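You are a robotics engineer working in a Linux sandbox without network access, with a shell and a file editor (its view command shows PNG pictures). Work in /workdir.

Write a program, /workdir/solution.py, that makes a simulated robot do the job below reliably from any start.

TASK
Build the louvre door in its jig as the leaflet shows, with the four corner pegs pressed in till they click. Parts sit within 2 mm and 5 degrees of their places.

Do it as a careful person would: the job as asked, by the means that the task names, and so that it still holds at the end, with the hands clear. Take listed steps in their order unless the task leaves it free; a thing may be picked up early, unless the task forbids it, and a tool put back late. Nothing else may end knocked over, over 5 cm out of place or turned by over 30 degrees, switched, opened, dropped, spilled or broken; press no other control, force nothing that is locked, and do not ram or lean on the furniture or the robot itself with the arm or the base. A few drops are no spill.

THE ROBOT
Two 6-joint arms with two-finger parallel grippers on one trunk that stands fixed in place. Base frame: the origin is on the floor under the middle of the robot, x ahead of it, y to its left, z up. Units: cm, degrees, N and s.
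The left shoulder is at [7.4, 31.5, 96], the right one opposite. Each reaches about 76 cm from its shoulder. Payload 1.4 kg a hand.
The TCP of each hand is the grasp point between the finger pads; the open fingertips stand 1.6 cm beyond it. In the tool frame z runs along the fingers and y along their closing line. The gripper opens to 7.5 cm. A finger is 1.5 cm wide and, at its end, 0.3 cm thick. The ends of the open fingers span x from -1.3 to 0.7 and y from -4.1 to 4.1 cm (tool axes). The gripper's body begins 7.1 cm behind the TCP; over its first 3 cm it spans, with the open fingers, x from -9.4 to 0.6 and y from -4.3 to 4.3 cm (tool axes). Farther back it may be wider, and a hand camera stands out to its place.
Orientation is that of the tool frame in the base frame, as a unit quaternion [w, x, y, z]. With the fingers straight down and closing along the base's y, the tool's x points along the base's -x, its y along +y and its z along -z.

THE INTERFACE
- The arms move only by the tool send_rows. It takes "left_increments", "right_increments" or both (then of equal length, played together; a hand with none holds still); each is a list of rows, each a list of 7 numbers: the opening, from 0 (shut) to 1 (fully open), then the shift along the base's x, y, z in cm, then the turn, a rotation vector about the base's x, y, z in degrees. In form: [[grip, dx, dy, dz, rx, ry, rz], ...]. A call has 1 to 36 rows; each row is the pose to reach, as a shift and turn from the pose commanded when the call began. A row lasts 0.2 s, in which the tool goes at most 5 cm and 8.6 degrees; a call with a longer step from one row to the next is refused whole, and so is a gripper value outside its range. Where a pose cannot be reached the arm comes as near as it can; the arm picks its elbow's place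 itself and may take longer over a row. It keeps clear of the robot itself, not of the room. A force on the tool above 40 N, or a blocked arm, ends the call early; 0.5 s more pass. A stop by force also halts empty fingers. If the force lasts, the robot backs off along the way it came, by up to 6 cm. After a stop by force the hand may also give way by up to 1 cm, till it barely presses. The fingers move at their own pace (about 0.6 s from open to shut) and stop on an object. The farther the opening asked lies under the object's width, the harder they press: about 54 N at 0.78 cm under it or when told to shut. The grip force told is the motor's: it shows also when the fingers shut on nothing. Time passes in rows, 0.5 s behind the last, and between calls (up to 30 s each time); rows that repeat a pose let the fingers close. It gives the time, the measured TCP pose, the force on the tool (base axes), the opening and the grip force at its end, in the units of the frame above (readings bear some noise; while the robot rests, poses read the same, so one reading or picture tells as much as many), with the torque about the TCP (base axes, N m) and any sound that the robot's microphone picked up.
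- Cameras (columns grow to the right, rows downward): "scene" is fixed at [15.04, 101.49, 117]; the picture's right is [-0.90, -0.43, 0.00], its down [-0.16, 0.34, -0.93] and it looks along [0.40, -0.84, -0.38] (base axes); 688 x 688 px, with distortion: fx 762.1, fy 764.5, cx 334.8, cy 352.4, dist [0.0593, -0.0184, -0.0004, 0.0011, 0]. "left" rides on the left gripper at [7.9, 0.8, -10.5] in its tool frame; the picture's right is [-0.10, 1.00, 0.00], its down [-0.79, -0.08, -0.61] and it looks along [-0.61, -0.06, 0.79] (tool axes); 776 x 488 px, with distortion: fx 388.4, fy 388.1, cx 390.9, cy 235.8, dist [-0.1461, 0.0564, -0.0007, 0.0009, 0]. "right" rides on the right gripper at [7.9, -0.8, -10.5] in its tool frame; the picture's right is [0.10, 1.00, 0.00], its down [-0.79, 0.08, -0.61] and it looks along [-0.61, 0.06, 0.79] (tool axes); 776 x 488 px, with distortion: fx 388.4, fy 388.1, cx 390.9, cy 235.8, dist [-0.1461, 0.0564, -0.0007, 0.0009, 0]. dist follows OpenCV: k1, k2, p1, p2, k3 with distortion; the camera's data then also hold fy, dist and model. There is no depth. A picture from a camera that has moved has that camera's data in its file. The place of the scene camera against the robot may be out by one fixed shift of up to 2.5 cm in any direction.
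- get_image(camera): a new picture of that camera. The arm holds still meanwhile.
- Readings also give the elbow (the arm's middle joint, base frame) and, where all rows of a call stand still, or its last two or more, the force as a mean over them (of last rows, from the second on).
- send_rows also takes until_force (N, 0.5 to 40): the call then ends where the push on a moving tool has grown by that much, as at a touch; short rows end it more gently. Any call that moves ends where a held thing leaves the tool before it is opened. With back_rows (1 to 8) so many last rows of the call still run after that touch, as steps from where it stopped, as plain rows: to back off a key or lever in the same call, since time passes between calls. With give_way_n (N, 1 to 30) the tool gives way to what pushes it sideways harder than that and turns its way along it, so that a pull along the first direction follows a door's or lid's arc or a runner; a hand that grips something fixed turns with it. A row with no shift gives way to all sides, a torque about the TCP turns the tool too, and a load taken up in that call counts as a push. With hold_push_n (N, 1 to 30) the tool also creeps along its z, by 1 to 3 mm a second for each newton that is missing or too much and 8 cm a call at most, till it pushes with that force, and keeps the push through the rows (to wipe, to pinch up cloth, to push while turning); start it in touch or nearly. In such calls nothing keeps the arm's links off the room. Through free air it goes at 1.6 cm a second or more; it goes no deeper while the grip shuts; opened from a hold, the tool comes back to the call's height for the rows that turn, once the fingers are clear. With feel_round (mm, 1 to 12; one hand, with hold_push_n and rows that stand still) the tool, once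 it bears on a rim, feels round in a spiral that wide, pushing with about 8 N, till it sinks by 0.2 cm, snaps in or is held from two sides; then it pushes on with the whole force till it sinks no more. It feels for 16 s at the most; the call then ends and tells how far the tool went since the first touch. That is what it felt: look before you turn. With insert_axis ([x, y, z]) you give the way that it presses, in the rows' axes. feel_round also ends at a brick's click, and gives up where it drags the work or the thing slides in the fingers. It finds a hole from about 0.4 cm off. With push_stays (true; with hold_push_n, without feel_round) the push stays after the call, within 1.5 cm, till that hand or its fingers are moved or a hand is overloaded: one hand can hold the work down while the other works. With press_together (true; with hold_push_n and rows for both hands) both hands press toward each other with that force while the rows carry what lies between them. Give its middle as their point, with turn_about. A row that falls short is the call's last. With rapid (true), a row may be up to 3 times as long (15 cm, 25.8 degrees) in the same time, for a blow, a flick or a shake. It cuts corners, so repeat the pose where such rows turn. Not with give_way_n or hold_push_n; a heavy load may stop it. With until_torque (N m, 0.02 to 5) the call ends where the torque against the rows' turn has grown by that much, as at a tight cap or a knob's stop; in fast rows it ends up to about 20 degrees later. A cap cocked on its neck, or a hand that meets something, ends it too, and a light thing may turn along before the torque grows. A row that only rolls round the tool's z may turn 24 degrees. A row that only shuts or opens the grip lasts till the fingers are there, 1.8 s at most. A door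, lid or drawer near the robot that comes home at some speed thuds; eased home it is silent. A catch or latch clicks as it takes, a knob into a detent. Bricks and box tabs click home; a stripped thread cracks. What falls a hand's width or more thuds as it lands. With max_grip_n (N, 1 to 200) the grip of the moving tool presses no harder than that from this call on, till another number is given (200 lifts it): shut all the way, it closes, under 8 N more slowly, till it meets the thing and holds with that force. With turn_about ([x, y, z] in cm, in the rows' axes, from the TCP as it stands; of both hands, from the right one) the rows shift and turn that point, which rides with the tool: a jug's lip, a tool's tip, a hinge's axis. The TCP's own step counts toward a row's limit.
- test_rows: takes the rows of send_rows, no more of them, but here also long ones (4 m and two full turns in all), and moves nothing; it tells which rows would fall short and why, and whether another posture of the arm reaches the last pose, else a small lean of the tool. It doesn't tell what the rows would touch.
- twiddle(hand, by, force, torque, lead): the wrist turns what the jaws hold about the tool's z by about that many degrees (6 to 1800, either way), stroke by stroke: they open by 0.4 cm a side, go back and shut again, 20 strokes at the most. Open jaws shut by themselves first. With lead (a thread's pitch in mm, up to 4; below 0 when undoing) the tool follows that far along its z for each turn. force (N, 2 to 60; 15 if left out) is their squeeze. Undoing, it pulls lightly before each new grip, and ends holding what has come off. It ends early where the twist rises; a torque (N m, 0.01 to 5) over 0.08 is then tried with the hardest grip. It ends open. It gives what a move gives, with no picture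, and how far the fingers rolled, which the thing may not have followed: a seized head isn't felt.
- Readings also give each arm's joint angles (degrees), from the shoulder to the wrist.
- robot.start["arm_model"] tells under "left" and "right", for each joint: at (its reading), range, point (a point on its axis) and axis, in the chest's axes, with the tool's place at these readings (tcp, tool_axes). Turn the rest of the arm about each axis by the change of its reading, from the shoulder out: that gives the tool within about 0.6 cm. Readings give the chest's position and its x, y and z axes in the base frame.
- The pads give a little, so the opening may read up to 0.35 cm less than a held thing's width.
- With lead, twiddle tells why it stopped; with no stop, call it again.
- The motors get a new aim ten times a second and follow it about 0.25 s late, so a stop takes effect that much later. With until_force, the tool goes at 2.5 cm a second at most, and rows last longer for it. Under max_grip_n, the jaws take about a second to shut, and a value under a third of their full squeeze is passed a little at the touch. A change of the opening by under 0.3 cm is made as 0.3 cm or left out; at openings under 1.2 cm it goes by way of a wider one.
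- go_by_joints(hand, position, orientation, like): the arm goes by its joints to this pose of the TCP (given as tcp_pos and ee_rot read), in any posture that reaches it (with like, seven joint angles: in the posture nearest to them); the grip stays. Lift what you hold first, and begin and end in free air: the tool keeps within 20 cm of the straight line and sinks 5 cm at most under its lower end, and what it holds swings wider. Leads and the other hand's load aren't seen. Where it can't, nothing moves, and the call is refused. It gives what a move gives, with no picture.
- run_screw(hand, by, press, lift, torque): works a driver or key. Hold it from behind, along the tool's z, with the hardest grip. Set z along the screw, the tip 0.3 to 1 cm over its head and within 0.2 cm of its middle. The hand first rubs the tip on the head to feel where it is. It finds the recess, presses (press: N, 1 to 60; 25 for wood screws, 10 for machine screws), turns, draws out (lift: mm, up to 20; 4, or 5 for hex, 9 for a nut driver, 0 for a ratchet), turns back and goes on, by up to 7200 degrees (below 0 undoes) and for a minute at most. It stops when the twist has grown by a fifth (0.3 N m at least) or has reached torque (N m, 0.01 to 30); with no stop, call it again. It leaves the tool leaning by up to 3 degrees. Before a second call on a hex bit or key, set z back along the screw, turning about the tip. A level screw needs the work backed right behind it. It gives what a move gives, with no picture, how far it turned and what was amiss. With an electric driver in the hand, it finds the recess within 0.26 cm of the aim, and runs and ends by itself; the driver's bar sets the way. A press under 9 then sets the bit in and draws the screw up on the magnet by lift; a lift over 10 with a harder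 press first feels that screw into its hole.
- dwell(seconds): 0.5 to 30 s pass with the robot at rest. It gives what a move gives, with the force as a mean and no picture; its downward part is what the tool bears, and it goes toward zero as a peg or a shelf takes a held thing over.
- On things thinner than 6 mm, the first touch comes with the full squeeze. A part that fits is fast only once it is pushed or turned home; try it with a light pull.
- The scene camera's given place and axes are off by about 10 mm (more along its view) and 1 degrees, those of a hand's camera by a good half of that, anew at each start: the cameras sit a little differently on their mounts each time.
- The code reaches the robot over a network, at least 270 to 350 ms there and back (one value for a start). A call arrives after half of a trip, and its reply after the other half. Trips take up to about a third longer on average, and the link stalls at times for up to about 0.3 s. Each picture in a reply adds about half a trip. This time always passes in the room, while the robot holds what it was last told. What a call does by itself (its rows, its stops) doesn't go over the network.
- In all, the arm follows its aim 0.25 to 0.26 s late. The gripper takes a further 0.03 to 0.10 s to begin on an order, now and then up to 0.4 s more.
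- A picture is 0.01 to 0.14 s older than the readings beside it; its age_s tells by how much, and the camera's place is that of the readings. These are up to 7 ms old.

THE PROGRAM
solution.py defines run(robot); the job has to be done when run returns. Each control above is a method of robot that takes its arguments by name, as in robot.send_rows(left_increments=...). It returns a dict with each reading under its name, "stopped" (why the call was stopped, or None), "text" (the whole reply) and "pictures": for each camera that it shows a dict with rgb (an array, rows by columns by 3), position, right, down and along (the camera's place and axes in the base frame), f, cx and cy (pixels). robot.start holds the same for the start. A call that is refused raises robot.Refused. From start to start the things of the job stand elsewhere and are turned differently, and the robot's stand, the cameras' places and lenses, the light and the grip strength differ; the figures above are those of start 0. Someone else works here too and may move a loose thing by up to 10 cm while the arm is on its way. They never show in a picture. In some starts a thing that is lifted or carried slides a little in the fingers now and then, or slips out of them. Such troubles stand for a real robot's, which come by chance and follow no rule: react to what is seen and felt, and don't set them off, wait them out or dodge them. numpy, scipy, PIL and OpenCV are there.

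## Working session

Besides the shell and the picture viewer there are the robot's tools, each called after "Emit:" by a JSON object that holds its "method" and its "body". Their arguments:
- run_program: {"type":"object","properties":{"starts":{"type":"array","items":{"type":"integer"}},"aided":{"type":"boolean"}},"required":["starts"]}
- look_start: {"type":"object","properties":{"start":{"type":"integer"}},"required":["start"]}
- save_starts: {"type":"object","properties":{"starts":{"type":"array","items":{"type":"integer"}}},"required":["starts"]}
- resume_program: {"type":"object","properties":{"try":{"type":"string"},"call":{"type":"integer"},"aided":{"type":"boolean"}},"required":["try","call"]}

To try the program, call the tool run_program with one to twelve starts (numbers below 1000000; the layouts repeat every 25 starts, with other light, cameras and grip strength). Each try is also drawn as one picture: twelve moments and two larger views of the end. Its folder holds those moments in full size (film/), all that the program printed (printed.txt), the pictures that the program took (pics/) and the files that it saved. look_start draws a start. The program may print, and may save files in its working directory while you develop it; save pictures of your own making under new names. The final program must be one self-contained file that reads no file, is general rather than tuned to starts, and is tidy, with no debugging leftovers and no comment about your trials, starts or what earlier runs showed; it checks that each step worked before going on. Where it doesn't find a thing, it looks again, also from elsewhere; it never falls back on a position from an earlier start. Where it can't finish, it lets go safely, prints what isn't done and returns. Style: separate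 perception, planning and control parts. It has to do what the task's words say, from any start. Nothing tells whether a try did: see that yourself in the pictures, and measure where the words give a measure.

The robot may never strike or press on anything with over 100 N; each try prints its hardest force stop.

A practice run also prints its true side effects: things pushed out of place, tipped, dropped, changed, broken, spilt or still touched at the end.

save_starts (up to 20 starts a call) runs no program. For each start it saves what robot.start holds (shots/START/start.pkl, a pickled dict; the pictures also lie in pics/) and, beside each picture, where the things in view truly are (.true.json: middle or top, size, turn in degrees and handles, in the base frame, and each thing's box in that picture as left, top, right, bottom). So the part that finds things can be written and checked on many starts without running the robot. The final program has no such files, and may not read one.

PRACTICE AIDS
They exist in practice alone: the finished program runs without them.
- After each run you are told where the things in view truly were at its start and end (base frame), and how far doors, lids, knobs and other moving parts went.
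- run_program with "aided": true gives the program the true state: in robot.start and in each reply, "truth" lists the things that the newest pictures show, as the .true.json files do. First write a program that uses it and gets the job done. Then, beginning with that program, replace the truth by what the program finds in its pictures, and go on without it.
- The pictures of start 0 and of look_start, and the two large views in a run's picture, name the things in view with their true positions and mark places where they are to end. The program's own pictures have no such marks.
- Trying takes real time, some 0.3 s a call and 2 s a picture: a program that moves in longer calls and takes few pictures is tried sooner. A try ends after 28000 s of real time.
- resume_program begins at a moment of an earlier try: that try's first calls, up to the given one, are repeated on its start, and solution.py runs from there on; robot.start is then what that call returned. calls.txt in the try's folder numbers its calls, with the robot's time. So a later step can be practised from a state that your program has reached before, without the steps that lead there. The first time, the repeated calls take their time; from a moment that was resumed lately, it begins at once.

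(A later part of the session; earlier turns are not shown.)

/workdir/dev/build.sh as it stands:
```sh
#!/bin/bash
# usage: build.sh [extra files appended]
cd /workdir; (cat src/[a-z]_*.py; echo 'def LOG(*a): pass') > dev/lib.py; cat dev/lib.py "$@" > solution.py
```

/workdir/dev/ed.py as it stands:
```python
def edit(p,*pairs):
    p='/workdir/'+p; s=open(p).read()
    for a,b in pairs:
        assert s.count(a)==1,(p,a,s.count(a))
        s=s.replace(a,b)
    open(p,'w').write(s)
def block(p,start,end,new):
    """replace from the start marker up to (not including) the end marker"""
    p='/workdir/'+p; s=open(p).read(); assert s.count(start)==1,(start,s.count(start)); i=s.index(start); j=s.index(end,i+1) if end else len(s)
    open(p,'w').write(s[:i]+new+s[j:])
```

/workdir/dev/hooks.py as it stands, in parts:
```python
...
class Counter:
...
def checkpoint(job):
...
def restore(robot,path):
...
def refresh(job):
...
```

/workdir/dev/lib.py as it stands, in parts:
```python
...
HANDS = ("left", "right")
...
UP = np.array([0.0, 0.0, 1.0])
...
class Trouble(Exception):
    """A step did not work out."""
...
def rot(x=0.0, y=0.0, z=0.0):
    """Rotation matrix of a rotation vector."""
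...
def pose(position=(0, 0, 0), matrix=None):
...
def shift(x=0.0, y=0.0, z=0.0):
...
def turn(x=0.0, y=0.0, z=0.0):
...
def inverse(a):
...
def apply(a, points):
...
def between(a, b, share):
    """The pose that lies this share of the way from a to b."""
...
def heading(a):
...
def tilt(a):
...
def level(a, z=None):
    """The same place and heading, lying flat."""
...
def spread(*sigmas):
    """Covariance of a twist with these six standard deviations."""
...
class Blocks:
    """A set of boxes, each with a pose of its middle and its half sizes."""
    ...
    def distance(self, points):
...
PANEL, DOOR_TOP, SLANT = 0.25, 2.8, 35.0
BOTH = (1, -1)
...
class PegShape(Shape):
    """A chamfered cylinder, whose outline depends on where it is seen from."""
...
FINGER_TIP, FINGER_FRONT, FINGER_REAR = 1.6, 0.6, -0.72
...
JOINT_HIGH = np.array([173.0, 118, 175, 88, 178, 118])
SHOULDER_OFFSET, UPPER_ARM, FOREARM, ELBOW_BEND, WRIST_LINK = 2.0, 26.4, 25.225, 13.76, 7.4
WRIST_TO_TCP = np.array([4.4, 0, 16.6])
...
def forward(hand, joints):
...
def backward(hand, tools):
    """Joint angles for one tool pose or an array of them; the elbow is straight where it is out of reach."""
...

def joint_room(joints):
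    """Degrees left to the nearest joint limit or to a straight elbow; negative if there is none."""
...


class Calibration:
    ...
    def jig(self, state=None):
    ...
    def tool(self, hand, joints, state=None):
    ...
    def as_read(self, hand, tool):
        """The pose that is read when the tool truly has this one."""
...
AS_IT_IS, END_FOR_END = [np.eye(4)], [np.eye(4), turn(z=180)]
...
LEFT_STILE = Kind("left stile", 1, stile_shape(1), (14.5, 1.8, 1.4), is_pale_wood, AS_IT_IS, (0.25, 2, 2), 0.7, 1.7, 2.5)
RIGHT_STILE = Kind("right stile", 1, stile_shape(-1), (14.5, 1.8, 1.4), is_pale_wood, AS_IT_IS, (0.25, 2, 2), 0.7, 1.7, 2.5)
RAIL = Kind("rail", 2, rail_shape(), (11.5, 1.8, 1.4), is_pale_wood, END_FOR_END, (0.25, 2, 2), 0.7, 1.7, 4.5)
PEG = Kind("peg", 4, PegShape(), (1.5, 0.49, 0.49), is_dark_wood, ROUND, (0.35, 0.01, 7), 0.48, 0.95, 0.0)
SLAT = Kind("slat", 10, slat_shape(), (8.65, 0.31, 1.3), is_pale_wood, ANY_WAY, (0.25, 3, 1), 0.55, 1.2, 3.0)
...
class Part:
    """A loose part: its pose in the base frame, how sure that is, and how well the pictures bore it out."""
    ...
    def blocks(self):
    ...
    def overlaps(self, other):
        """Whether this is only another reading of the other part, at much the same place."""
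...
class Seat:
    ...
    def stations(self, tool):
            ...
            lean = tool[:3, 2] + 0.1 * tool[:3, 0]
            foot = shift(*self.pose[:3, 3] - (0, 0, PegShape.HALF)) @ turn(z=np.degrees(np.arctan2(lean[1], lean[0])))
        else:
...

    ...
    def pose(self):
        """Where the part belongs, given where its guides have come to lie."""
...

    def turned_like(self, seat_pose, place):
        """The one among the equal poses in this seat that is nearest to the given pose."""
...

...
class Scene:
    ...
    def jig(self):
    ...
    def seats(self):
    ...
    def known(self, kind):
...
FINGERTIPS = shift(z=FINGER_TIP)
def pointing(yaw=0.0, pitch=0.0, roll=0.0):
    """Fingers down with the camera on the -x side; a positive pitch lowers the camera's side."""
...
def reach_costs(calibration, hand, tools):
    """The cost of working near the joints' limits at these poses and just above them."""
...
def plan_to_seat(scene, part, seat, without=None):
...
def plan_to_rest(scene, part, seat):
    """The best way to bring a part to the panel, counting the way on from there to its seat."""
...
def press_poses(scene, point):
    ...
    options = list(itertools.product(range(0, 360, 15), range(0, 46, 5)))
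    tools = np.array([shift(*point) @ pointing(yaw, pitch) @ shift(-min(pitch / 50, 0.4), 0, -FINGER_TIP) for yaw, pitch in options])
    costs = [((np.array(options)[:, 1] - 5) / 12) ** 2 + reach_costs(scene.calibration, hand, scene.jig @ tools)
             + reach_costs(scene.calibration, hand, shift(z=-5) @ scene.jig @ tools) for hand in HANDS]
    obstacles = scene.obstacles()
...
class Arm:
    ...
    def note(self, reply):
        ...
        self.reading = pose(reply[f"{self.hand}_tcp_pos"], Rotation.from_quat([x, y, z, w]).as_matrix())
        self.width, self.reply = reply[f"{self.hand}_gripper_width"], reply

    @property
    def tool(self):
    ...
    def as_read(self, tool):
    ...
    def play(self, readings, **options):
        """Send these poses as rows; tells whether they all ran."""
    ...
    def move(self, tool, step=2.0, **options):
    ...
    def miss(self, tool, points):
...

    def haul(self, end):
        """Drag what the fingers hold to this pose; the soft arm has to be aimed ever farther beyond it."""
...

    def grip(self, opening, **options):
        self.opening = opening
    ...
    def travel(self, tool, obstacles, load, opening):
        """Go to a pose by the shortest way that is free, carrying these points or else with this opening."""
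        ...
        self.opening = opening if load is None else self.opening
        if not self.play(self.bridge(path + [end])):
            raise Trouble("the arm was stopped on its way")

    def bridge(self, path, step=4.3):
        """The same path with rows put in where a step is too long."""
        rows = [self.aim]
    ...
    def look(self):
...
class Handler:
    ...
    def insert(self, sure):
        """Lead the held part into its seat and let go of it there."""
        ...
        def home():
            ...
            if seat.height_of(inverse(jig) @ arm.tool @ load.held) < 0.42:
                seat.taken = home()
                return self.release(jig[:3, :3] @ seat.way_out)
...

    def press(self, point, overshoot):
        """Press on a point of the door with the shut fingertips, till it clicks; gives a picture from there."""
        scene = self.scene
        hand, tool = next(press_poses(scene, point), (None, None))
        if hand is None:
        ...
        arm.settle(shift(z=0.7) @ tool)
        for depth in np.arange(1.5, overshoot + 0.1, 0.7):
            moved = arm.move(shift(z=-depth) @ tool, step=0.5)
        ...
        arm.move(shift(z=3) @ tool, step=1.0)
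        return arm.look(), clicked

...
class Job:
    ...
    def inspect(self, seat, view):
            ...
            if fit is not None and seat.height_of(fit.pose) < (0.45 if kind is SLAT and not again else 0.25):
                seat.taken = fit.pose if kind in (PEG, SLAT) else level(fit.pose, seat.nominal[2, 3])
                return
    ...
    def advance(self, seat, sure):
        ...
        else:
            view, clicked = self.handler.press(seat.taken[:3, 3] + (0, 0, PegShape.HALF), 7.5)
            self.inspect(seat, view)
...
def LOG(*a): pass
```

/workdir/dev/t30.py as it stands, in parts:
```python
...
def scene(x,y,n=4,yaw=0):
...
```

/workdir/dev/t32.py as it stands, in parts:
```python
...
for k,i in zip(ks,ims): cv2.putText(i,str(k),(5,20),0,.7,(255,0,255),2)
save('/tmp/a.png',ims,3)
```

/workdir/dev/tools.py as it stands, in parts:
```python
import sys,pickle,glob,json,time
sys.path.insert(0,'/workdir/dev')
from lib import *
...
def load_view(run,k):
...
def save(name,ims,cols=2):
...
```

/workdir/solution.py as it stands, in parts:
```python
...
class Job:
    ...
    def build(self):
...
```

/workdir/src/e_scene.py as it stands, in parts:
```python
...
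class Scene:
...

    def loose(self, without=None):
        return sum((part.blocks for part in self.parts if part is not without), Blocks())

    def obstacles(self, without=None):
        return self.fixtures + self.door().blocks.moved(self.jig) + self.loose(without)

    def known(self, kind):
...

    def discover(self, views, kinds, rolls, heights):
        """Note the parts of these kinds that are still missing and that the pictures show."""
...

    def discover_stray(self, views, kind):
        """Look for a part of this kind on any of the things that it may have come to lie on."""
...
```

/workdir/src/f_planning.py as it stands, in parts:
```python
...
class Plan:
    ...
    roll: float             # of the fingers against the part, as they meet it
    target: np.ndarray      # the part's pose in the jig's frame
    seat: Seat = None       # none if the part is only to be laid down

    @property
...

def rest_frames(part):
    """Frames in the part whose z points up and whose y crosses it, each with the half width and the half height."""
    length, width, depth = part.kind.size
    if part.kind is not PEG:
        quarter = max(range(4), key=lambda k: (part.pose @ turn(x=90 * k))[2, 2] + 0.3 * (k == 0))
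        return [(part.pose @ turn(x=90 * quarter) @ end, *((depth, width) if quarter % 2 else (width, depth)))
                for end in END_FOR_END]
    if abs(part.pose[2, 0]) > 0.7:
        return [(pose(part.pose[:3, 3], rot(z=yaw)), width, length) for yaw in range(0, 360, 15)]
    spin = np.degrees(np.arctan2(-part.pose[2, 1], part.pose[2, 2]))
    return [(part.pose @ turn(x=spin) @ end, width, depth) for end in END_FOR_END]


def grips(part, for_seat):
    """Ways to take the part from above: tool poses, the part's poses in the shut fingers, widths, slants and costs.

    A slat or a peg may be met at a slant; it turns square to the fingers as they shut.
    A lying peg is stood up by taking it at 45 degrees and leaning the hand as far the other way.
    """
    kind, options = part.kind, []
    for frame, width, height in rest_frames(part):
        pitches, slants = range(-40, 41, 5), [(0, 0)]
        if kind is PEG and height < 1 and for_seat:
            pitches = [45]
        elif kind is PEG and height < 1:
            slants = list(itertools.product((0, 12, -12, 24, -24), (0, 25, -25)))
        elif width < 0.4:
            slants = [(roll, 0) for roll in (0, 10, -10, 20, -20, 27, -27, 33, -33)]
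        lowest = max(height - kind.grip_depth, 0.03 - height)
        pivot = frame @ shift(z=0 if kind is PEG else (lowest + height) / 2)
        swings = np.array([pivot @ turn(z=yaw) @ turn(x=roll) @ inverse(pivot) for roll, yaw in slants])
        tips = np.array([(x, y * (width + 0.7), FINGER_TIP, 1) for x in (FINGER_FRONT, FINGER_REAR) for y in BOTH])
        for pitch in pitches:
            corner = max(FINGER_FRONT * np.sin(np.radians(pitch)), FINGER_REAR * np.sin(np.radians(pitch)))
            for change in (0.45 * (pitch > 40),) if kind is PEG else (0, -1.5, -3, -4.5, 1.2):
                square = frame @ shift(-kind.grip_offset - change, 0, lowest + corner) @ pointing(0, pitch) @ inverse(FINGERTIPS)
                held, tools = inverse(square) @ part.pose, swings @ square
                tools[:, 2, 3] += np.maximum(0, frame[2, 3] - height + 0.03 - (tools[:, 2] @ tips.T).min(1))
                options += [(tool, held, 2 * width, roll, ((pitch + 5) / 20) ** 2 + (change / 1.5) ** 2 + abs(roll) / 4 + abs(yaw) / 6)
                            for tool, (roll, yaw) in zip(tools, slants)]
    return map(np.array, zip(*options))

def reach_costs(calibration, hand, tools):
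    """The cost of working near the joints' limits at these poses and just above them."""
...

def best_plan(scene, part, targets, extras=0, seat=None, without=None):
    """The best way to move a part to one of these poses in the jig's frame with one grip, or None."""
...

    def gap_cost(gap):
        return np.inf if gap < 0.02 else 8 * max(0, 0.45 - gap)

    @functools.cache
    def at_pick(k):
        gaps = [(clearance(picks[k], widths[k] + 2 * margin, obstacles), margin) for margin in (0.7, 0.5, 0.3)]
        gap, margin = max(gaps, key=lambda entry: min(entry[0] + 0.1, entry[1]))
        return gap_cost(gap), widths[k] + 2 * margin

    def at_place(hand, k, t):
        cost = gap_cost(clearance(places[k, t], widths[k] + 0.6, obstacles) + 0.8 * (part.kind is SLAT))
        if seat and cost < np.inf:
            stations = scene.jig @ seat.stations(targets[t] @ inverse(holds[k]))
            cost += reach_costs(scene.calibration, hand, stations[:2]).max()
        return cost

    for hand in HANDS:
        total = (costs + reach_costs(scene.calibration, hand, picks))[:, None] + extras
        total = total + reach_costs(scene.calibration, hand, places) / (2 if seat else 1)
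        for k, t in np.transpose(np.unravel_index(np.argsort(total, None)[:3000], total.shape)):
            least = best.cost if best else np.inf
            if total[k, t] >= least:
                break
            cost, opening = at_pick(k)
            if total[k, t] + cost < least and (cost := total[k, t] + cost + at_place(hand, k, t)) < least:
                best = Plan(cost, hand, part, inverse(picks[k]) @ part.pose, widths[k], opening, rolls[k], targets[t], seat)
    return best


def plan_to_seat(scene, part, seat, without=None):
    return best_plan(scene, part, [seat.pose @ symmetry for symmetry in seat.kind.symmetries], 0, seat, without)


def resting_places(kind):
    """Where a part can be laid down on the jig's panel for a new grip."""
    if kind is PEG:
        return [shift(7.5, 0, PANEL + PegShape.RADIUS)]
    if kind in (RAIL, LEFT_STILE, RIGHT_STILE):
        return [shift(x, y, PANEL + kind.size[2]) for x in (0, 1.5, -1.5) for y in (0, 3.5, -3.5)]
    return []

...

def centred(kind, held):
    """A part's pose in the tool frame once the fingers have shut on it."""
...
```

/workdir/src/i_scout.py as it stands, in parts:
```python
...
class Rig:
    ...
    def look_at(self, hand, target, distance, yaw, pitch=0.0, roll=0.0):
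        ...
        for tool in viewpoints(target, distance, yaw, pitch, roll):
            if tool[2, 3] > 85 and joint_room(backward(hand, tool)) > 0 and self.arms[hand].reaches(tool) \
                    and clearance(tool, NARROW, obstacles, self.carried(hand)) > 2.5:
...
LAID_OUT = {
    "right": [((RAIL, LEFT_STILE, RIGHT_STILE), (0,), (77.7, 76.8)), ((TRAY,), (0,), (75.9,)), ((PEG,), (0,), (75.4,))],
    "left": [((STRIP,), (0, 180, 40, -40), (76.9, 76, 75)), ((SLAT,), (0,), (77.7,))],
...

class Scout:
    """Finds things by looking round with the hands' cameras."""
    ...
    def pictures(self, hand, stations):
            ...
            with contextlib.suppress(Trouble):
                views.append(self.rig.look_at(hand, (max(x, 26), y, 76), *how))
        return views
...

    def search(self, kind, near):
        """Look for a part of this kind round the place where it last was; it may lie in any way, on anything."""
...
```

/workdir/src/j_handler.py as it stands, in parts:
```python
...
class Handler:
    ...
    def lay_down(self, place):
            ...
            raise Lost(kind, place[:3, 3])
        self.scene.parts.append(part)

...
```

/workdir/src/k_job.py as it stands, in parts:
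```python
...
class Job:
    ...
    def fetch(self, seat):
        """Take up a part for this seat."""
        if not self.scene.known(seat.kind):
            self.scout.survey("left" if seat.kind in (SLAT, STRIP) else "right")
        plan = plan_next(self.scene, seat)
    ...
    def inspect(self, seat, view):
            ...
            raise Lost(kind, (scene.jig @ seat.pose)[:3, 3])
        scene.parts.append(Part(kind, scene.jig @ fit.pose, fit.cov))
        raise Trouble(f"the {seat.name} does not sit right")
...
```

```bash
cd /workdir && cat > /tmp/e.py <<'EOF'
import sys; sys.path.insert(0,'/workdir/dev')
from ed import *
edit('src/c_arm.py',('''def joint_room(joints):''','''def give(hand, joints, force):
    """By how much the soft joints yield when the fingertips push with this force."""
    tips = np.array([apply(forward(hand, joints + step), (0, 0, FINGER_TIP)) for step in np.vstack([np.zeros(6), np.eye(6) * 0.01])])
    torques = np.degrees(tips[1:] - tips[0]) @ force
    return np.degrees(torques / JOINT_STIFFNESS)


def joint_room(joints):'''),
('''SHOULDER_OFFSET, UPPER''','''JOINT_STIFFNESS = np.array([90.0, 110, 85, 10, 10, 10])  # N m per radian
SHOULDER_OFFSET, UPPER'''))
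edit('src/e_parts.py',('''    def turned_like(self, seat_pose, place):''','''    def note(self, place):
        """A part with this pose has been seen to sit here."""
        place = self.turned_like(place, self.nominal)
        self.taken = place if self.kind in (PEG, SLAT) else level(place, self.nominal[2, 3])

    def turned_like(self, seat_pose, place):'''))
edit('src/k_job.py',('''seat.taken = fit.pose if kind in (PEG, SLAT) else level(fit.pose, seat.nominal[2, 3])''','''seat.note(fit.pose)'''),
('''(0, 0, PegShape.HALF), 7.5)''','''(0, 0, PegShape.HALF))'''))
edit('src/j_handler.py',('''seat.taken = home()''','''seat.note(seat.pose)'''))
block('src/h_control.py','    def haul(self, end):','    def grip(','''    def push(self, tool, force):
        """Aim so far beyond this pose that the fingertips, held there, push with this force."""
        reading = self.as_read(tool)
        joints = backward(self.hand, reading)
        aim = forward(self.hand, joints + give(self.hand, joints, force)) @ inverse(forward(self.hand, joints)) @ reading
        return self.play(self.bridge([aim], 0.6))

    def haul(self, end):
        """Drag what the fingers hold to this pose, with as much force as that takes."""
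        start = wanted = self.tool
        way, force = (end - start)[:3, 3], np.zeros(3)
        length = np.linalg.norm(way)
        for _ in range(int(length) + 14):
            gone = (self.tool - start)[:3, 3] @ way / length
            force += 1.8 * (wanted - self.tool)[:3, 3]
            LOG("   haul", round(gone, 1), force, (wanted - self.tool)[:3, 3], self.force)  # dev
            wanted = between(start, end, min(1, (gone + 1.2) / length))
            if gone > length - 0.25 or np.linalg.norm(force) > 30 or not self.push(wanted, force):
                break
        self.move(self.tool, step=1.0)

    def press(self, tool):
        """Bear down from this pose ever harder, following what gives way; tells whether it clicked."""
        for force in range(6, 46, 3):
            moved = self.push(shift(z=min(0, self.tool[2, 3] - tool[2, 3])) @ tool, -force * UP)
            LOG("   press", force, apply(self.tool, (0, 0, 1.6)) - apply(tool, (0, 0, 1.6)), self.force)  # dev
            if "snap" in self.reply.get("heard", ""):
                return True
            if not moved or self.force[2] > 32 or self.miss(shift(z=self.tool[2, 3] - tool[2, 3]) @ tool, [(0, 0, FINGER_TIP)]) > 0.8:
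                break
        return False

''')
edit('src/h_control.py',('''        self.width, self.reply = reply[f"{self.hand}_gripper_width"], reply
''','''        self.width, self.force, self.reply = reply[f"{self.hand}_gripper_width"], reply[f"{self.hand}_contact_force"], reply
'''),
('''        if not self.play(self.bridge(path + [end])):
            raise Trouble("the arm was stopped on its way")
''','''        if not self.play(self.bridge(path + [end])):
            if load is not None or "left the tool" not in str(self.reply["stopped"]):
                raise Trouble("the arm was stopped on its way")
            self.travel(tool, obstacles, load, opening)
'''))
block('src/j_handler.py','    def press(self, point, overshoot):','        scene = self.scene\n        hand, tool','''    def press(self, point):
        """Press on a point of the door with the shut fingertips; gives a picture from there and whether it clicked."""
''')
block('src/j_handler.py','        for depth in np.arange(1.5','        return arm.look(), clicked','''        clicked = arm.press(tool)
        arm.move(arm.tool, step=1.0)
        arm.move(shift(z=3) @ tool, step=1.0)
''')
edit('src/f_planning.py',('''pointing(yaw, pitch) @ shift(-min(pitch / 50, 0.4), 0, -FINGER_TIP) for yaw, pitch in options])''','''pointing(yaw, pitch) @ inverse(FINGERTIPS) for yaw, pitch in options])'''),
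('''reach_costs(scene.calibration, hand, shift(z=-5) @ scene.jig @ tools)''','''reach_costs(scene.calibration, hand, shift(z=-4) @ scene.jig @ tools)'''))
EOF
python3 /tmp/e.py && dev/build.sh dev/hooks.py dev/x8.py && grep -rh "left the tool\|leaves the tool\|STOP" runs/02[0-2]*/log.txt | cut -c1-220 | head -5; ls runs/022_start45/ck* runs/022_start46/ck* runs/022_start38/ck*
cat > dev/t34.py <<'EOF'
from tools import *
import lib
exec(open('/workdir/dev/hooks.py').read().split("VIEWS=[0]")[0],lib.__dict__)
src=open('/workdir/dev/hooks.py').read(); exec('KINDS='+src.split('KINDS=')[1],lib.__dict__)
class R: pass
def job_of(run,s,ck=None):
    d=f'/workdir/runs/{run:03d}_start{s}'
    if ck is None: ck=max(int(p.split('ck')[-1][:-4]) for p in glob.glob(d+'/ck*.pkl'))
    return lib.restore(R(),f'{d}/ck{ck}.pkl')
def show(p): return p and f"{p.hand} {p.cost:.1f} {not p.seat and p.target[:2,3]} roll {p.roll} {p.held[:3,3]} {p.held[:3,0]}"
if __name__=='__main__':
  for s in (45,46,38):
    j=job_of(22,s); sc=j.scene
    for seat in sc.seats[:4]:
        if seat.taken is not None: seat.note(seat.taken)
    print(s,'jig',sc.jig[:3,3],heading(sc.jig))
    for seat in sc.steps[2]: seat.taken=None
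    for p in sc.known(PEG):
        print('  peg',p.pose[:3,3],p.pose[:3,0],round(p.share,2))
        for seat in sc.steps[2]:
            print('     ',seat.name,show(plan_to_seat(sc,p,seat)),'|',show(plan_to_rest(sc,p,seat)))
EOF
cd dev && python3 t34.py
```

```text
[133]    STOP 133 stopped in row 4 (left hand): the held thing left the tool; the commanded pose is now the measured one
[232]    STOP 232 stopped in row 2 (right hand): the force on the tool passed its limit at 50 N (the readings are from after the stop); the commanded pose is now the me
runs/022_start38/ck148.pkl
runs/022_start38/ck170.pkl
runs/022_start38/ck215.pkl
runs/022_start38/ck238.pkl
runs/022_start38/ck53.pkl
runs/022_start45/ck102.pkl
runs/022_start45/ck146.pkl
runs/022_start45/ck170.pkl
runs/022_start45/ck279.pkl
runs/022_start45/ck333.pkl
runs/022_start45/ck57.pkl
runs/022_start45/ck80.pkl
runs/022_start46/ck101.pkl
runs/022_start46/ck146.pkl
runs/022_start46/ck173.pkl
runs/022_start46/ck53.pkl
runs/022_start46/ck76.pkl
45 jig [37.47  9.07 76.6 ] -0.10774870918497853
  peg [ 24.36 -33.95  75.17] [ 0.99  0.09 -0.12] 0.62
      far left peg None | None
      far right peg None | None
      near left peg None | None
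      near right peg None | None
  peg [ 21.35 -41.67  74.65] [-0.87  0.5   0.02] 0.57
      far left peg None | None
      far right peg None | None
      near left peg None | None
      near right peg None | None
46 jig [42.54 14.55 76.6 ] 0.5073758975756257
  peg [ 44.16 -36.13  75.01] [-0.16  0.99 -0.02] 0.74
      far left peg None | None
      far right peg None | None
      near left peg None | None
      near right peg right 6.7 False roll 0 [-0.33  0.    1.9 ] [ 0.71 -0.   -0.71] | None
  peg [ 59.87 -20.98  74.68] [-0.96  0.28  0.  ] 0.57
      far left peg None | None
      far right peg None | None
      near left peg None | None
      near right peg right 9.7 False roll 0 [-0.34 -0.    1.89] [ 0.71 -0.   -0.71] | None
  peg [ 39.16 -32.31  74.72] [0.96 0.28 0.04] 0.52
      far left peg None | None
      far right peg None | None
      near left peg None | None
      near right peg right 9.3 False roll 0 [-0.32  0.    1.92] [-0.71  0.    0.71] | None
38 jig [41.29  3.92 76.6 ] 1.5171343434485172
  peg [ 33.49 -37.39  74.32] [0.08 1.   0.  ] 0.65
      far left peg None | None
      far right peg None | None
      near left peg None | None
      near right peg None | None
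  peg [ 38.89 -40.78  74.65] [-0.36  0.93 -0.05] 0.7
      far left peg None | None
      far right peg None | None
      near left peg None | None
      near right peg None | None
  peg [ 79.43 -16.11  74.99] [-0.12  0.98  0.15] 0.53
      far left peg None | None
      far right peg None | None
      near left peg None | None
      near right peg None | None
  peg [ 48.51 -46.16  74.26] [1.   0.08 0.03] 0.51
      far left peg None | None
      far right peg None | None
      near left peg None | None
      near right peg None | None
```

```bash
cd /workdir/dev && cat > /tmp/t.py <<'EOF'
from t34 import *
for s in (45,46):
    j=job_of(22,s); sc=j.scene
    for seat in sc.seats[:4]:
        if seat.taken is not None: seat.note(seat.taken)
    for seat in sc.steps[2]: seat.taken=None
    for seat in sc.steps[2]:
        print(seat.name,(sc.jig@seat.pose)[:3,3])
        for x,y in ((7.5,0),(4,0),(0,0),(-4,0),(-7,0)):
          row=[]
          for yaw in (0,45,90,135):
            p=Part(PEG,sc.jig@shift(x,y,PANEL+.49)@turn(z=yaw),np.eye(6)); pl=plan_to_seat(sc,p,seat); row.append(pl and f'{pl.hand[0]}{pl.cost:.1f}')
          print('   ',x,y,row)
EOF
PYTHONPATH=. python3 /tmp/t.py
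```

```text
Traceback (most recent call last):
  File "/tmp/t.py", line 1, in <module>
    from t34 import *
  File "/workdir/dev/t34.py", line 1, in <module>
    from tools import *
  File "/workdir/dev/tools.py", line 3, in <module>
    from lib import *
  File "/workdir/dev/lib.py", line 11, in <module>
    import cv2
ModuleNotFoundError: No module named 'cv2'
```

```bash
cd /workdir/dev && cp /tmp/t.py t35.py && python3 t35.py
```

```text
far left peg [50.15 18.77 80.2 ]
    7.5 0 ['l10.1', None, 'l10.1', None]
    4 0 [None, None, 'l10.1', None]
    0 0 [None, None, 'l10.1', None]
    -4 0 [None, None, 'l10.1', None]
    -7 0 [None, None, 'l10.1', None]
far right peg [50.16 -0.63 80.2 ]
    7.5 0 ['l10.1', None, 'l10.1', None]
    4 0 [None, None, 'l10.1', None]
    0 0 [None, None, 'l10.1', None]
    -4 0 [None, None, 'l10.1', None]
    -7 0 [None, None, 'l10.1', None]
near left peg [24.74 18.79 80.2 ]
    7.5 0 ['l10.0', None, 'l10.0', None]
    4 0 [None, None, 'l10.0', None]
    0 0 [None, None, 'l10.0', None]
    -4 0 [None, None, 'l10.0', None]
    -7 0 [None, None, 'l9.9', None]
near right peg [24.72 -0.61 80.2 ]
    7.5 0 ['l10.0', None, 'l10.0', None]
    4 0 [None, None, 'l10.0', None]
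    0 0 [None, None, 'l10.0', None]
    -4 0 [None, None, 'l10.0', None]
    -7 0 [None, None, 'l10.0', None]
far left peg [55.17 24.34 80.2 ]
    7.5 0 ['l10.1', None, 'l10.1', None]
    4 0 [None, None, 'l10.1', None]
    0 0 [None, None, 'l10.1', None]
    -4 0 ['l10.1', None, 'l10.1', None]
    -7 0 ['l10.1', None, 'l10.1', None]
far right peg [55.33  4.94 80.2 ]
    7.5 0 ['l12.5', None, 'l12.5', None]
    4 0 [None, None, 'l12.5', None]
    0 0 [None, None, 'l12.5', None]
    -4 0 ['l12.5', None, 'l12.5', None]
    -7 0 ['l12.5', None, 'l12.5', None]
near left peg [29.75 24.17 80.2 ]
    7.5 0 ['l10.0', None, 'l10.0', None]
    4 0 [None, None, 'l10.0', None]
    0 0 [None, None, 'l10.0', None]
    -4 0 ['l10.0', None, 'l10.0', None]
    -7 0 ['l10.0', None, 'l10.0', None]
near right peg [29.89  4.77 80.2 ]
    7.5 0 ['l10.0', None, 'l10.1', None]
    4 0 [None, None, 'l10.0', None]
    0 0 [None, None, 'l10.0', None]
    -4 0 ['l10.0', None, 'l10.0', None]
    -7 0 ['l10.0', None, 'l10.0', None]
```

```bash
cd /workdir/dev && grep "found peg\|found tray" ../runs/022_start38/log.txt | cut -c1-120; cat > t36.py <<'EOF'
from tools import *
run=(int(sys.argv[1]),int(sys.argv[2])); ks=list(map(int,sys.argv[3:]))
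ims=[load_view(run,k).rgb.copy() for k in ks]
for k,i in zip(ks,ims): cv2.putText(i,str(k),(5,20),0,.7,(255,0,255),2)
save('/tmp/a.png',ims,2)
EOF
python3 t36.py 22 38 14 16 17 19
```

```text
[44]   found tray [ 51.67 -40.8   75.09] yaw 0 tilt 1 share 0.89
[44]   found peg [ 33.49 -37.39  74.32] yaw 86 tilt 0 share 0.65
[44]   found peg [ 38.89 -40.78  74.65] yaw 111 tilt 3 share 0.70
[44]   found peg [ 79.43 -16.11  74.99] yaw 97 tilt 9 share 0.53
[44]   found peg [ 48.51 -46.16  74.26] yaw 5 tilt 2 share 0.51
```

View /tmp/a.png

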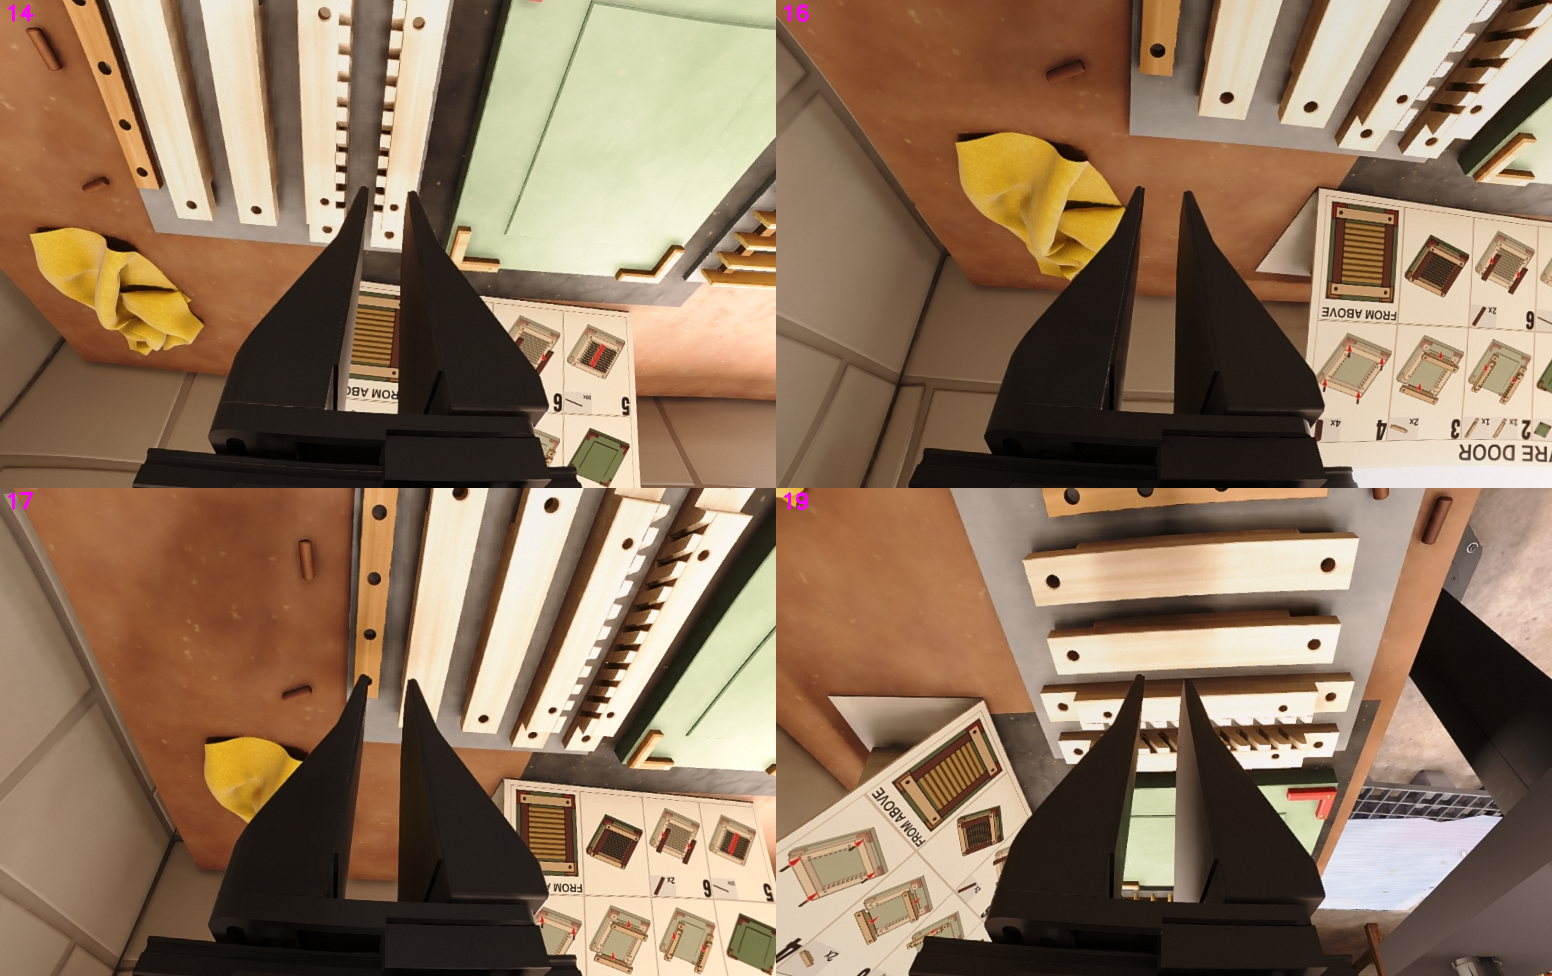

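```bash
cd /workdir && cat > /tmp/e.py <<'EOF'
import sys; sys.path.insert(0,'/workdir/dev')
from ed import *
block('src/f_planning.py','def rest_frames(part):','def reach_costs(','''def rest_frames(part):
    """Frames in the part whose z points up and whose y crosses it, each with the half width and the half height."""
    length, width, depth = part.kind.size
    if part.kind is not PEG:
        quarter = max(range(4), key=lambda k: (part.pose @ turn(x=90 * k))[2, 2] + 0.3 * (k == 0))
        return [(part.pose @ turn(x=90 * quarter) @ end, *((depth, width) if quarter % 2 else (width, depth)))
                for end in END_FOR_END]
    if abs(part.pose[2, 0]) > 0.7:
        return [(pose(part.pose[:3, 3], rot(z=yaw)), width, length) for yaw in range(0, 360, 15)]
    lying = part.pose @ turn(x=np.degrees(np.arctan2(-part.pose[2, 1], part.pose[2, 2])))
    return [(lying @ turn(z=yaw), length if yaw % 180 else width, depth) for yaw in range(0, 360, 90)]


def grip_choices(kind, width, height, for_seat):
    """The pitches, the slants (roll and yaw) and the shifts along the part with which it may be met.

    A slat or a peg may be met at a slant; it turns square to the fingers as they shut.
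    A lying peg is stood up by taking it with the hand leaning one way, and leaning the hand the other way.
    """
    pitches, square = range(-40, 41, 5), [(0, 0)]
    if kind is not PEG:
        rolls = (0, 10, -10, 20, -20, 27, -27, 33, -33) if width < 0.4 else (0,)
        return pitches, [(roll, 0) for roll in rolls], (0, -1.5, -3, -4.5, 1.2)
    if height > 1:
        return pitches, square, (0,)
    if for_seat:
        return (37, 41, 45) if width < 1 else (), square, (0.45,)
    if width > 1:
        return range(-30, 31, 5), square, (0, 0.35, -0.35)
    return pitches, list(itertools.product((0, 12, -12, 24, -24), (0, 25, -25))), (0, 0.8, -0.8)


def grips(part, for_seat):
    """Ways to take the part from above.

    Each entry is one pose of the part in the shut fingers, with its width and the ways to come by it: cost, tool pose, roll.
    """
    kind = part.kind
    for frame, width, height in rest_frames(part):
        pitches, slants, changes = grip_choices(kind, width, height, for_seat)
        lowest = max(height - kind.grip_depth, 0.03 - height)
        pivot = frame @ shift(z=0 if kind is PEG else (lowest + height) / 2)
        swings = np.array([pivot @ turn(z=yaw) @ turn(x=roll) @ inverse(pivot) for roll, yaw in slants])
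        tips = np.array([(x, y * (width + 0.7), FINGER_TIP, 1) for x in (FINGER_FRONT, FINGER_REAR) for y in BOTH])
        for pitch, change in itertools.product(pitches, changes):
            corner = max(FINGER_FRONT * np.sin(np.radians(pitch)), FINGER_REAR * np.sin(np.radians(pitch)))
            square = frame @ shift(-kind.grip_offset - change, 0, lowest + corner) @ pointing(0, pitch) @ inverse(FINGERTIPS)
            tools = swings @ square
            tools[:, 2, 3] += np.maximum(0, frame[2, 3] - height + 0.03 - (tools[:, 2] @ tips.T).min(1))
            cost = ((pitch + 5) / 20) ** 2 + (change / min(1.5, kind.size[0] / 2.5)) ** 2 + (kind is PEG and width > 1)
            if kind is PEG and for_seat and height < 1:
                cost = (45 - pitch) / 8
            yield inverse(square) @ part.pose, 2 * width, cost + np.abs(slants) @ (1 / 4, 1 / 6), tools, np.array(slants)[:, 0]


''')
block('src/f_planning.py','def best_plan(','def centred(','''def gap_cost(gap):
    return np.inf if gap < 0.02 else 8 * max(0, 0.45 - gap)


def picks(scene, part, hand, for_seat, obstacles):
    """For each pose of the part in the shut fingers, the best way to come by it; the plans have no target yet."""
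    for hold, width, costs, tools, rolls in grips(part, for_seat):
        costs, best = costs + reach_costs(scene.calibration, hand, tools), None
        for k in np.argsort(costs):
            if costs[k] >= (best.cost if best else np.inf):
                break
            gaps = [(clearance(tools[k], width + 2 * margin, obstacles), margin) for margin in (0.7, 0.5, 0.3)]
            gap, margin = max(gaps, key=lambda entry: min(entry[0] + 0.1, entry[1]))
            if (cost := costs[k] + gap_cost(gap)) < (best.cost if best else np.inf):
                best = Plan(cost, hand, part, inverse(tools[k]) @ part.pose, width, width + 2 * margin, rolls[k])
        if best:
            yield best, hold


def best_plan(scene, part, targets, extras=0, seat=None, without=()):
    """The best way to move a part to one of these poses in the jig's frame with one grip, or None."""
    obstacles, best = scene.obstacles(part, *without), None
    for hand in HANDS:
        options = list(picks(scene, part, hand, seat is not None, obstacles))
        if not options:
            continue
        places = np.array(targets)[None] @ inverse(np.array([hold for _, hold in options]))[:, None]
        total = reach_costs(scene.calibration, hand, scene.jig @ places) / (2 if seat else 1)
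        total += np.array([plan.cost for plan, _ in options])[:, None] + extras
        for k, t in np.transpose(np.unravel_index(np.argsort(total, None)[:3000], total.shape)):
            least, plan = best.cost if best else np.inf, options[k][0]
            if total[k, t] >= least:
                break
            cost = total[k, t] + gap_cost(clearance(scene.jig @ places[k, t], plan.width + 0.6, obstacles) + 0.8 * (part.kind is SLAT))
            if seat and cost < least:
                cost += reach_costs(scene.calibration, hand, scene.jig @ seat.stations(places[k, t])[:2]).max()
            if cost < least:
                best = dataclasses.replace(plan, cost=cost, target=targets[t], seat=seat)
    return best


def plan_to_seat(scene, part, seat, without=()):
    """The camera comes very low when a lying peg is taken for its seat; only over the jig is that known to be safe."""
    risk = 12 * (part.kind is PEG and np.abs(inverse(scene.jig) @ part.pose)[:2, 3].max() > 14)
    return best_plan(scene, part, [seat.pose @ symmetry for symmetry in seat.kind.symmetries], risk, seat, without)


def resting_places(kind):
    """Where a part can be laid down on the jig's panel for a new grip."""
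    if kind is PEG:
        return [shift(x, y, PANEL + PegShape.RADIUS) @ turn(z=yaw)
                for x in (-6, -2, 2, 6) for y in (-3.5, 0, 3.5) for yaw in range(0, 180, 30)]
    if kind in (RAIL, LEFT_STILE, RIGHT_STILE):
        return [shift(x, y, PANEL + kind.size[2]) @ end
                for x in (0, 1.5, -1.5) for y in (0, 3.5, -3.5) for end in END_FOR_END[:3 - len(kind.symmetries)]]
    return []


def ways_on(scene, seat):
    """The poses in which a part for this seat can be laid down, and the cost of the way on from each of them."""
    kind, others = seat.kind, scene.known(seat.kind)
    obstacles, ways = scene.obstacles(*others), []
    for place in resting_places(kind):
        resting = Part(kind, scene.jig @ place, None)
        if obstacles.distance(apply(shift(z=0.5) @ resting.pose, kind.corners)).min() > 0.35 \\
                and (plan := plan_to_seat(scene, resting, seat, others)):
            ways += [(place @ same, plan.cost + 1.2) for same in kind.symmetries]
    return zip(*ways) if ways else ((), ())


def plan_next(scene, seat):
    """The cheapest move that brings one of the known parts to this seat, or on its way there."""
    parts = scene.known(seat.kind)
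    for pushed_aside in ((), parts) if seat.kind is PEG else ((),):
        plans = [plan for part in parts if (plan := plan_to_seat(scene, part, seat, pushed_aside))]
        if parts and min((plan.cost for plan in plans), default=np.inf) > (6 if seat.kind is PEG else 2):
            targets, onward = ways_on(scene, seat)
            plans += [plan for part in parts if targets and (plan := best_plan(scene, part, targets, onward, None, pushed_aside))]
        if plans:
            return min(plans, key=lambda plan: plan.cost)
    return None


''')
edit('src/f_planning.py',('''    target: np.ndarray      # the part's pose in the jig's frame
    seat: Seat = None       # none if the part is only to be laid down
''','''    target: np.ndarray = None  # the part's pose in the jig's frame
    seat: Seat = None       # none if the part is only to be laid down
'''),('''    if kind is PEG:
        across = np.cross''','''    if kind is PEG and abs(held[1, 0]) < 0.7:
        across = np.cross'''))
edit('src/e_scene.py',('''    def loose(self, without=None):
        return sum((part.blocks for part in self.parts if part is not without), Blocks())

    def obstacles(self, without=None):
        return self.fixtures + self.door().blocks.moved(self.jig) + self.loose(without)
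''','''    def loose(self, *without):
        return sum((part.blocks for part in self.parts if part not in without), Blocks())

    def obstacles(self, *without):
        return self.fixtures + self.door().blocks.moved(self.jig) + self.loose(*without)
'''))
block('src/e_scene.py','    def discover(self, views','    def discover_stray(','''    def likely(self, views, kinds, rolls, heights, spare=3):
        """The candidates for the missing parts of these kinds, best first, as long as any is missing."""
        missing = sum(map(self.missing, kinds))
        found = self.candidates(views, kinds, rolls, heights, missing + spare) if missing else ()
        for part in sorted(found, key=lambda part: -part.merit):
            if self.missing(part.kind) > 0 and not any(part.overlaps(other) for other in self.parts):
                yield part

    def add(self, part):
        """Note a loose part; it cannot be inside what it lies on."""
        up = np.abs(part.pose[2, :3])
        depth = PegShape.RADIUS if part.kind is PEG and up[0] < 0.7 else np.min(part.kind.size / np.maximum(up, 1e-6))
        below = part.pose[:3, 3] - np.outer(np.arange(0, depth, 0.02), UP)
        part.pose = shift(z=0.02 * np.sum(self.obstacles().distance(below) < 0)) @ part.pose
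        self.parts.append(part)
        LOG(f"  found {part.kind.name} {part.pose[:3, 3]} yaw {heading(part.pose):.0f} tilt {tilt(part.pose):.0f} share {part.share:.2f}")  # dev

    def discover(self, views, kinds, rolls, heights):
        """Note the parts of these kinds that are still missing and that the pictures show."""
        for part in self.likely(views, kinds, rolls, heights):
            if part.share > part.kind.least_share and part.looks >= 2:
                self.add(part)

''')
edit('src/j_handler.py',("self.scene.parts.append(part)","self.scene.add(part)"))
edit('src/k_job.py',("scene.parts.append(Part(kind, scene.jig @ fit.pose, fit.cov))","scene.add(Part(kind, scene.jig @ fit.pose, fit.cov))"))
edit('src/i_scout.py',("tool[2, 3] > 85","tool[2, 3] > 81"),(", ((PEG,), (0,), (75.4,))],","],"),
('''class Scout:''','''PEG_STATIONS = ((-15, -27, 26, 0), (-4, -27, 26, 0), (7, -27, 26, 0), (17, -27, 26, 0, 10), (17, -48, 26, 0, 10),
                (7, -48, 26, 0), (-4, -48, 26, 0), (-15, -48, 26, 0), (-14, -40, 26, 80), (-14, -24, 26, 80))


class Scout:'''),
('''    def search(self, kind, near):''','''    def survey_pegs(self):
        """Pegs are small and have the bench's colour: look from low down, and closely at whatever may be one."""
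        x0, y0 = self.first_jig[:2, 3]
        views = self.pictures("right", [(x0 + x, y0 + y, *how) for x, y, *how in PEG_STATIONS])
        doubted = []
        for guess in self.scene.likely(views, (PEG,), (0,), (75.4,)):
            if len(doubted) < 8 and not any(guess.overlaps(other) for other in doubted):
                part = Part(PEG, guess.pose, spread(0.3, 0.3, 0.4, 0.01, 9, 6))
                close = self.pictures("right", [(*guess.pose[:2, 3], 19, yaw, -5) for yaw in (-15, 60)])
                self.scene.follow(part, close, self.scene.obstacles())
                LOG("   peg?", guess.pose[:3, 3], round(guess.share, 2), guess.looks, round(guess.merit), "->", part.pose[:3, 3], round(part.share, 2), part.looks, [v.number for v in close])  # dev
                if part.share > 0.55 and part.looks == 2:
                    self.scene.add(part)
                else:
                    doubted.append(guess)

    def search(self, kind, near):'''),
("(max(x, 26), y, 76)","(max(x, 26 if abs(how[1]) < 45 else 20), y, 76)"))
edit('src/k_job.py',('''        if not self.scene.known(seat.kind):
            self.scout''','''        if seat.kind is PEG and not self.scene.known(PEG):
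            self.scout.survey_pegs()
        elif not self.scene.known(seat.kind):
            self.scout'''))
EOF
python3 /tmp/e.py && dev/build.sh dev/hooks.py dev/x8.py && python3 dev/chk.py; cd dev; cat > t35.py <<'EOF'
from t34 import *
for s in (45,46,38):
    j=job_of(22,s); sc=j.scene
    for seat in sc.seats[:4]:
        if seat.taken is not None: seat.note(seat.taken)
    for seat in sc.steps[2]: seat.taken=None
    pegs=sc.known(PEG); rest=[p for p in sc.parts if p.kind is not PEG]
    for seat in sc.steps[2][1:3]:
        t=time.time(); T,O=ways_on(sc,seat); print(s,seat.name,len(T)//72,round(min(O),1),round(time.time()-t,1))
        for p in pegs:
            sc.parts=list(rest); sc.add(p); t=time.time()
            pl=best_plan(sc,p,T,O); print('    ',p.pose[:3,3],show(pl),pl and round(heading(pl.target)),pl and pl.width,round(time.time()-t,1))
EOF
python3 t35.py
```

```text
45 far right peg 69 5.0 2.0
     [ 24.36 -33.95  75.31] right 11.8 [-6.  0.] roll 0 [ 0.   -0.03  1.58] [-0. -1. -0.] -90 3.0 3.0
     [ 21.35 -41.67  74.65] right 10.5 [-6.  0.] roll 0 [ 0.4  -0.    1.37] [0. 1. 0.] 90 3.0 2.5
45 near left peg 69 4.8 2.5
     [ 24.36 -33.95  75.31] right 11.6 [-6.  0.] roll 0 [ 0.   -0.03  1.58] [-0. -1. -0.] -90 3.0 2.9
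     [ 21.35 -41.67  74.65] right 10.0 [-6.  0.] roll 0 [ 0.06 -0.    1.44] [0. 1. 0.] 90 3.0 2.6
46 far right peg 72 6.8 1.7
     [ 44.16 -36.13  75.01] right 10.8 [-6.  -3.5] roll 0 [0.03 0.   1.2 ] [ 1.   -0.    0.09] -30 0.98 2.9
     [ 59.87 -20.98  74.68] right 14.0 [-6.  -3.5] roll 0 [-0.09  0.    1.36] [ 0.94 -0.   -0.34] 180 0.98 1.8
     [ 39.16 -32.31  74.72] right 11.0 [-6.  -3.5] roll 0 [ 0.35 -0.    1.69] [0. 1. 0.] 150 3.0 1.2
46 near left peg 72 4.8 2.4
     [ 44.16 -36.13  75.01] right 8.7 [-6.  0.] roll 0 [0.4  0.   1.37] [0. 1. 0.] 90 3.0 2.9
     [ 59.87 -20.98  74.68] right 12.0 [-6.  -3.5] roll 0 [-0.09  0.    1.36] [ 0.94 -0.   -0.34] 180 0.98 1.3
     [ 39.16 -32.31  74.72] right 9.1 [-6.  -3.5] roll 0 [ 0.35 -0.    1.69] [0. 1. 0.] 150 3.0 1.0
38 far right peg 69 5.0 1.5
     [ 33.49 -37.39  74.48] right 12.1 [-6.  -3.5] roll 0 [0.03 0.   1.2 ] [-1.    0.   -0.09] 30 0.98 2.4
     [ 38.89 -40.78  74.95] right 11.9 [-6.  -3.5] roll 0 [0.03 0.   1.2 ] [ 1.   -0.    0.09] -150 0.98 2.4
     [ 79.43 -16.11  74.99] None None None 0.1
     [ 48.51 -46.16  74.48] right 12.1 [-6.  -3.5] roll 0 [0.03 0.   1.2 ] [-1.   -0.   -0.09] 30 0.98 2.3
38 near left peg 72 4.8 2.1
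     [ 33.49 -37.39  74.48] right 11.9 [-6.  -3.5] roll 0 [0.03 0.   1.2 ] [-1.    0.   -0.09] 150 0.98 2.5
     [ 38.89 -40.78  74.95] right 11.8 [-6.  -3.5] roll 0 [0.03 0.   1.2 ] [ 1.   -0.    0.09] -30 0.98 2.6
     [ 79.43 -16.11  74.99] None None None 0.1
     [ 48.51 -46.16  74.48] right 11.9 [-6.  -3.5] roll 0 [0.03 0.   1.2 ] [-1.   -0.   -0.09] 150 0.98 2.3
```

```bash
cd /workdir && cat > dev/res.sh <<'EOF'
#!/bin/bash
# res.sh RUN START CALL [python code run on job before going on]
cd /workdir
cat > /tmp/x.py <<EOT
def run(robot):
    robot=Counter(robot); job=restore(robot,'/workdir/runs/$(printf %03d $1)_start$2/ck$3.pkl'); refresh(job); scene=job.scene
    $4
    try: job.build()
    except Trouble as t: LOG('FAILED',t); print('FAILED',t)
    checkpoint(job); job.finish()
EOT
dev/build.sh dev/hooks.py /tmp/x.py
EOF
chmod +x dev/res.sh; dev/res.sh 22 45 170 "[s.note(s.taken) for s in scene.seats[:4]]; scene.parts=[p for p in scene.parts if p.kind is not PEG]"; tail -8 solution.py
```

```text
    for new,old in zip(itertools.chain(*leaflet_steps()),job.scene.seats):
        old.lead_in=new.lead_in; old.nominal=new.nominal
def run(robot):
    robot=Counter(robot); job=restore(robot,'/workdir/runs/022_start45/ck170.pkl'); refresh(job); scene=job.scene
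    [s.note(s.taken) for s in scene.seats[:4]]; scene.parts=[p for p in scene.parts if p.kind is not PEG]
    try: job.build()
    except Trouble as t: LOG('FAILED',t); print('FAILED',t)
    checkpoint(job); job.finish()
```

Emit:
{"method": "resume_program", "body": {"try": "022_start45", "call": 170, "aided": true}}

```text
start 45: the program ran to its end; ended at 841 s after 260 calls; force stops 0; side effects: none; picture: runs/024_start45/film.png
truly, at the start (base frame, cm): louvre jig middle [37.5, 9.0, 75.8], turned -90.0 degrees; left slotted stile middle [37.0, -11.1, 76.3], turned -88.0 degrees; lapped rail middle [37.4, -24.1, 76.3], turned 2.0 degrees; cover strip middle [38.7, 54.8, 76.0], turned -91.0 degrees; right slotted stile middle [37.2, -17.5, 76.3], turned -88.0 degrees; lapped rail middle [37.6, -30.5, 76.3], turned 2.0 degrees; cover strip middle [38.6, 49.0, 76.0], turned -91.0 degrees; louvre slat middle [24.3, 37.4, 76.4], turned -91.0 degrees; louvre slat middle [27.4, 37.3, 76.4], turned -91.0 degrees; louvre slat middle [30.5, 37.3, 76.4], turned -91.0 degrees; louvre slat middle [33.6, 37.2, 76.4], turned -91.0 degrees; louvre slat middle [36.7, 37.1, 76.4], turned -91.0 degrees; louvre slat middle [39.8, 37.0, 76.4], turned -91.0 degrees; louvre slat middle [42.9, 37.0, 76.4], turned -91.0 degrees; louvre slat middle [46.0, 36.9, 76.4], turned -91.0 degrees; louvre slat middle [49.1, 36.8, 76.4], turned -91.0 degrees
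truly, at the end (base frame, cm): louvre jig middle [37.5, 9.0, 75.8], turned -90.0 degrees; left slotted stile middle [37.5, 18.7, 78.0], turned -90.0 degrees; lapped rail middle [24.8, 9.0, 78.0], turned 90.0 degrees; cover strip middle [38.7, 54.8, 76.0], turned -91.0 degrees; right slotted stile middle [37.5, -0.7, 78.0], turned -90.0 degrees; lapped rail middle [50.2, 9.0, 78.0], turned -90.0 degrees; cover strip middle [38.6, 49.0, 76.0], turned -91.0 degrees; louvre slat middle [24.3, 37.4, 76.4], turned -91.0 degrees; louvre slat middle [27.4, 37.3, 76.4], turned -91.0 degrees; louvre slat middle [30.5, 37.3, 76.4], turned -91.0 degrees; louvre slat middle [33.6, 37.2, 76.4], turned -91.0 degrees; louvre slat middle [36.7, 37.1, 76.4], turned -91.0 degrees; louvre slat middle [39.8, 37.0, 76.4], turned -91.0 degrees; louvre slat middle [42.9, 37.0, 76.4], turned -91.0 degrees; louvre slat middle [46.0, 36.9, 76.4], turned -91.0 degrees; louvre slat middle [49.1, 36.8, 76.4], turned -91.0 degrees
FAILED there is no peg in reach
```

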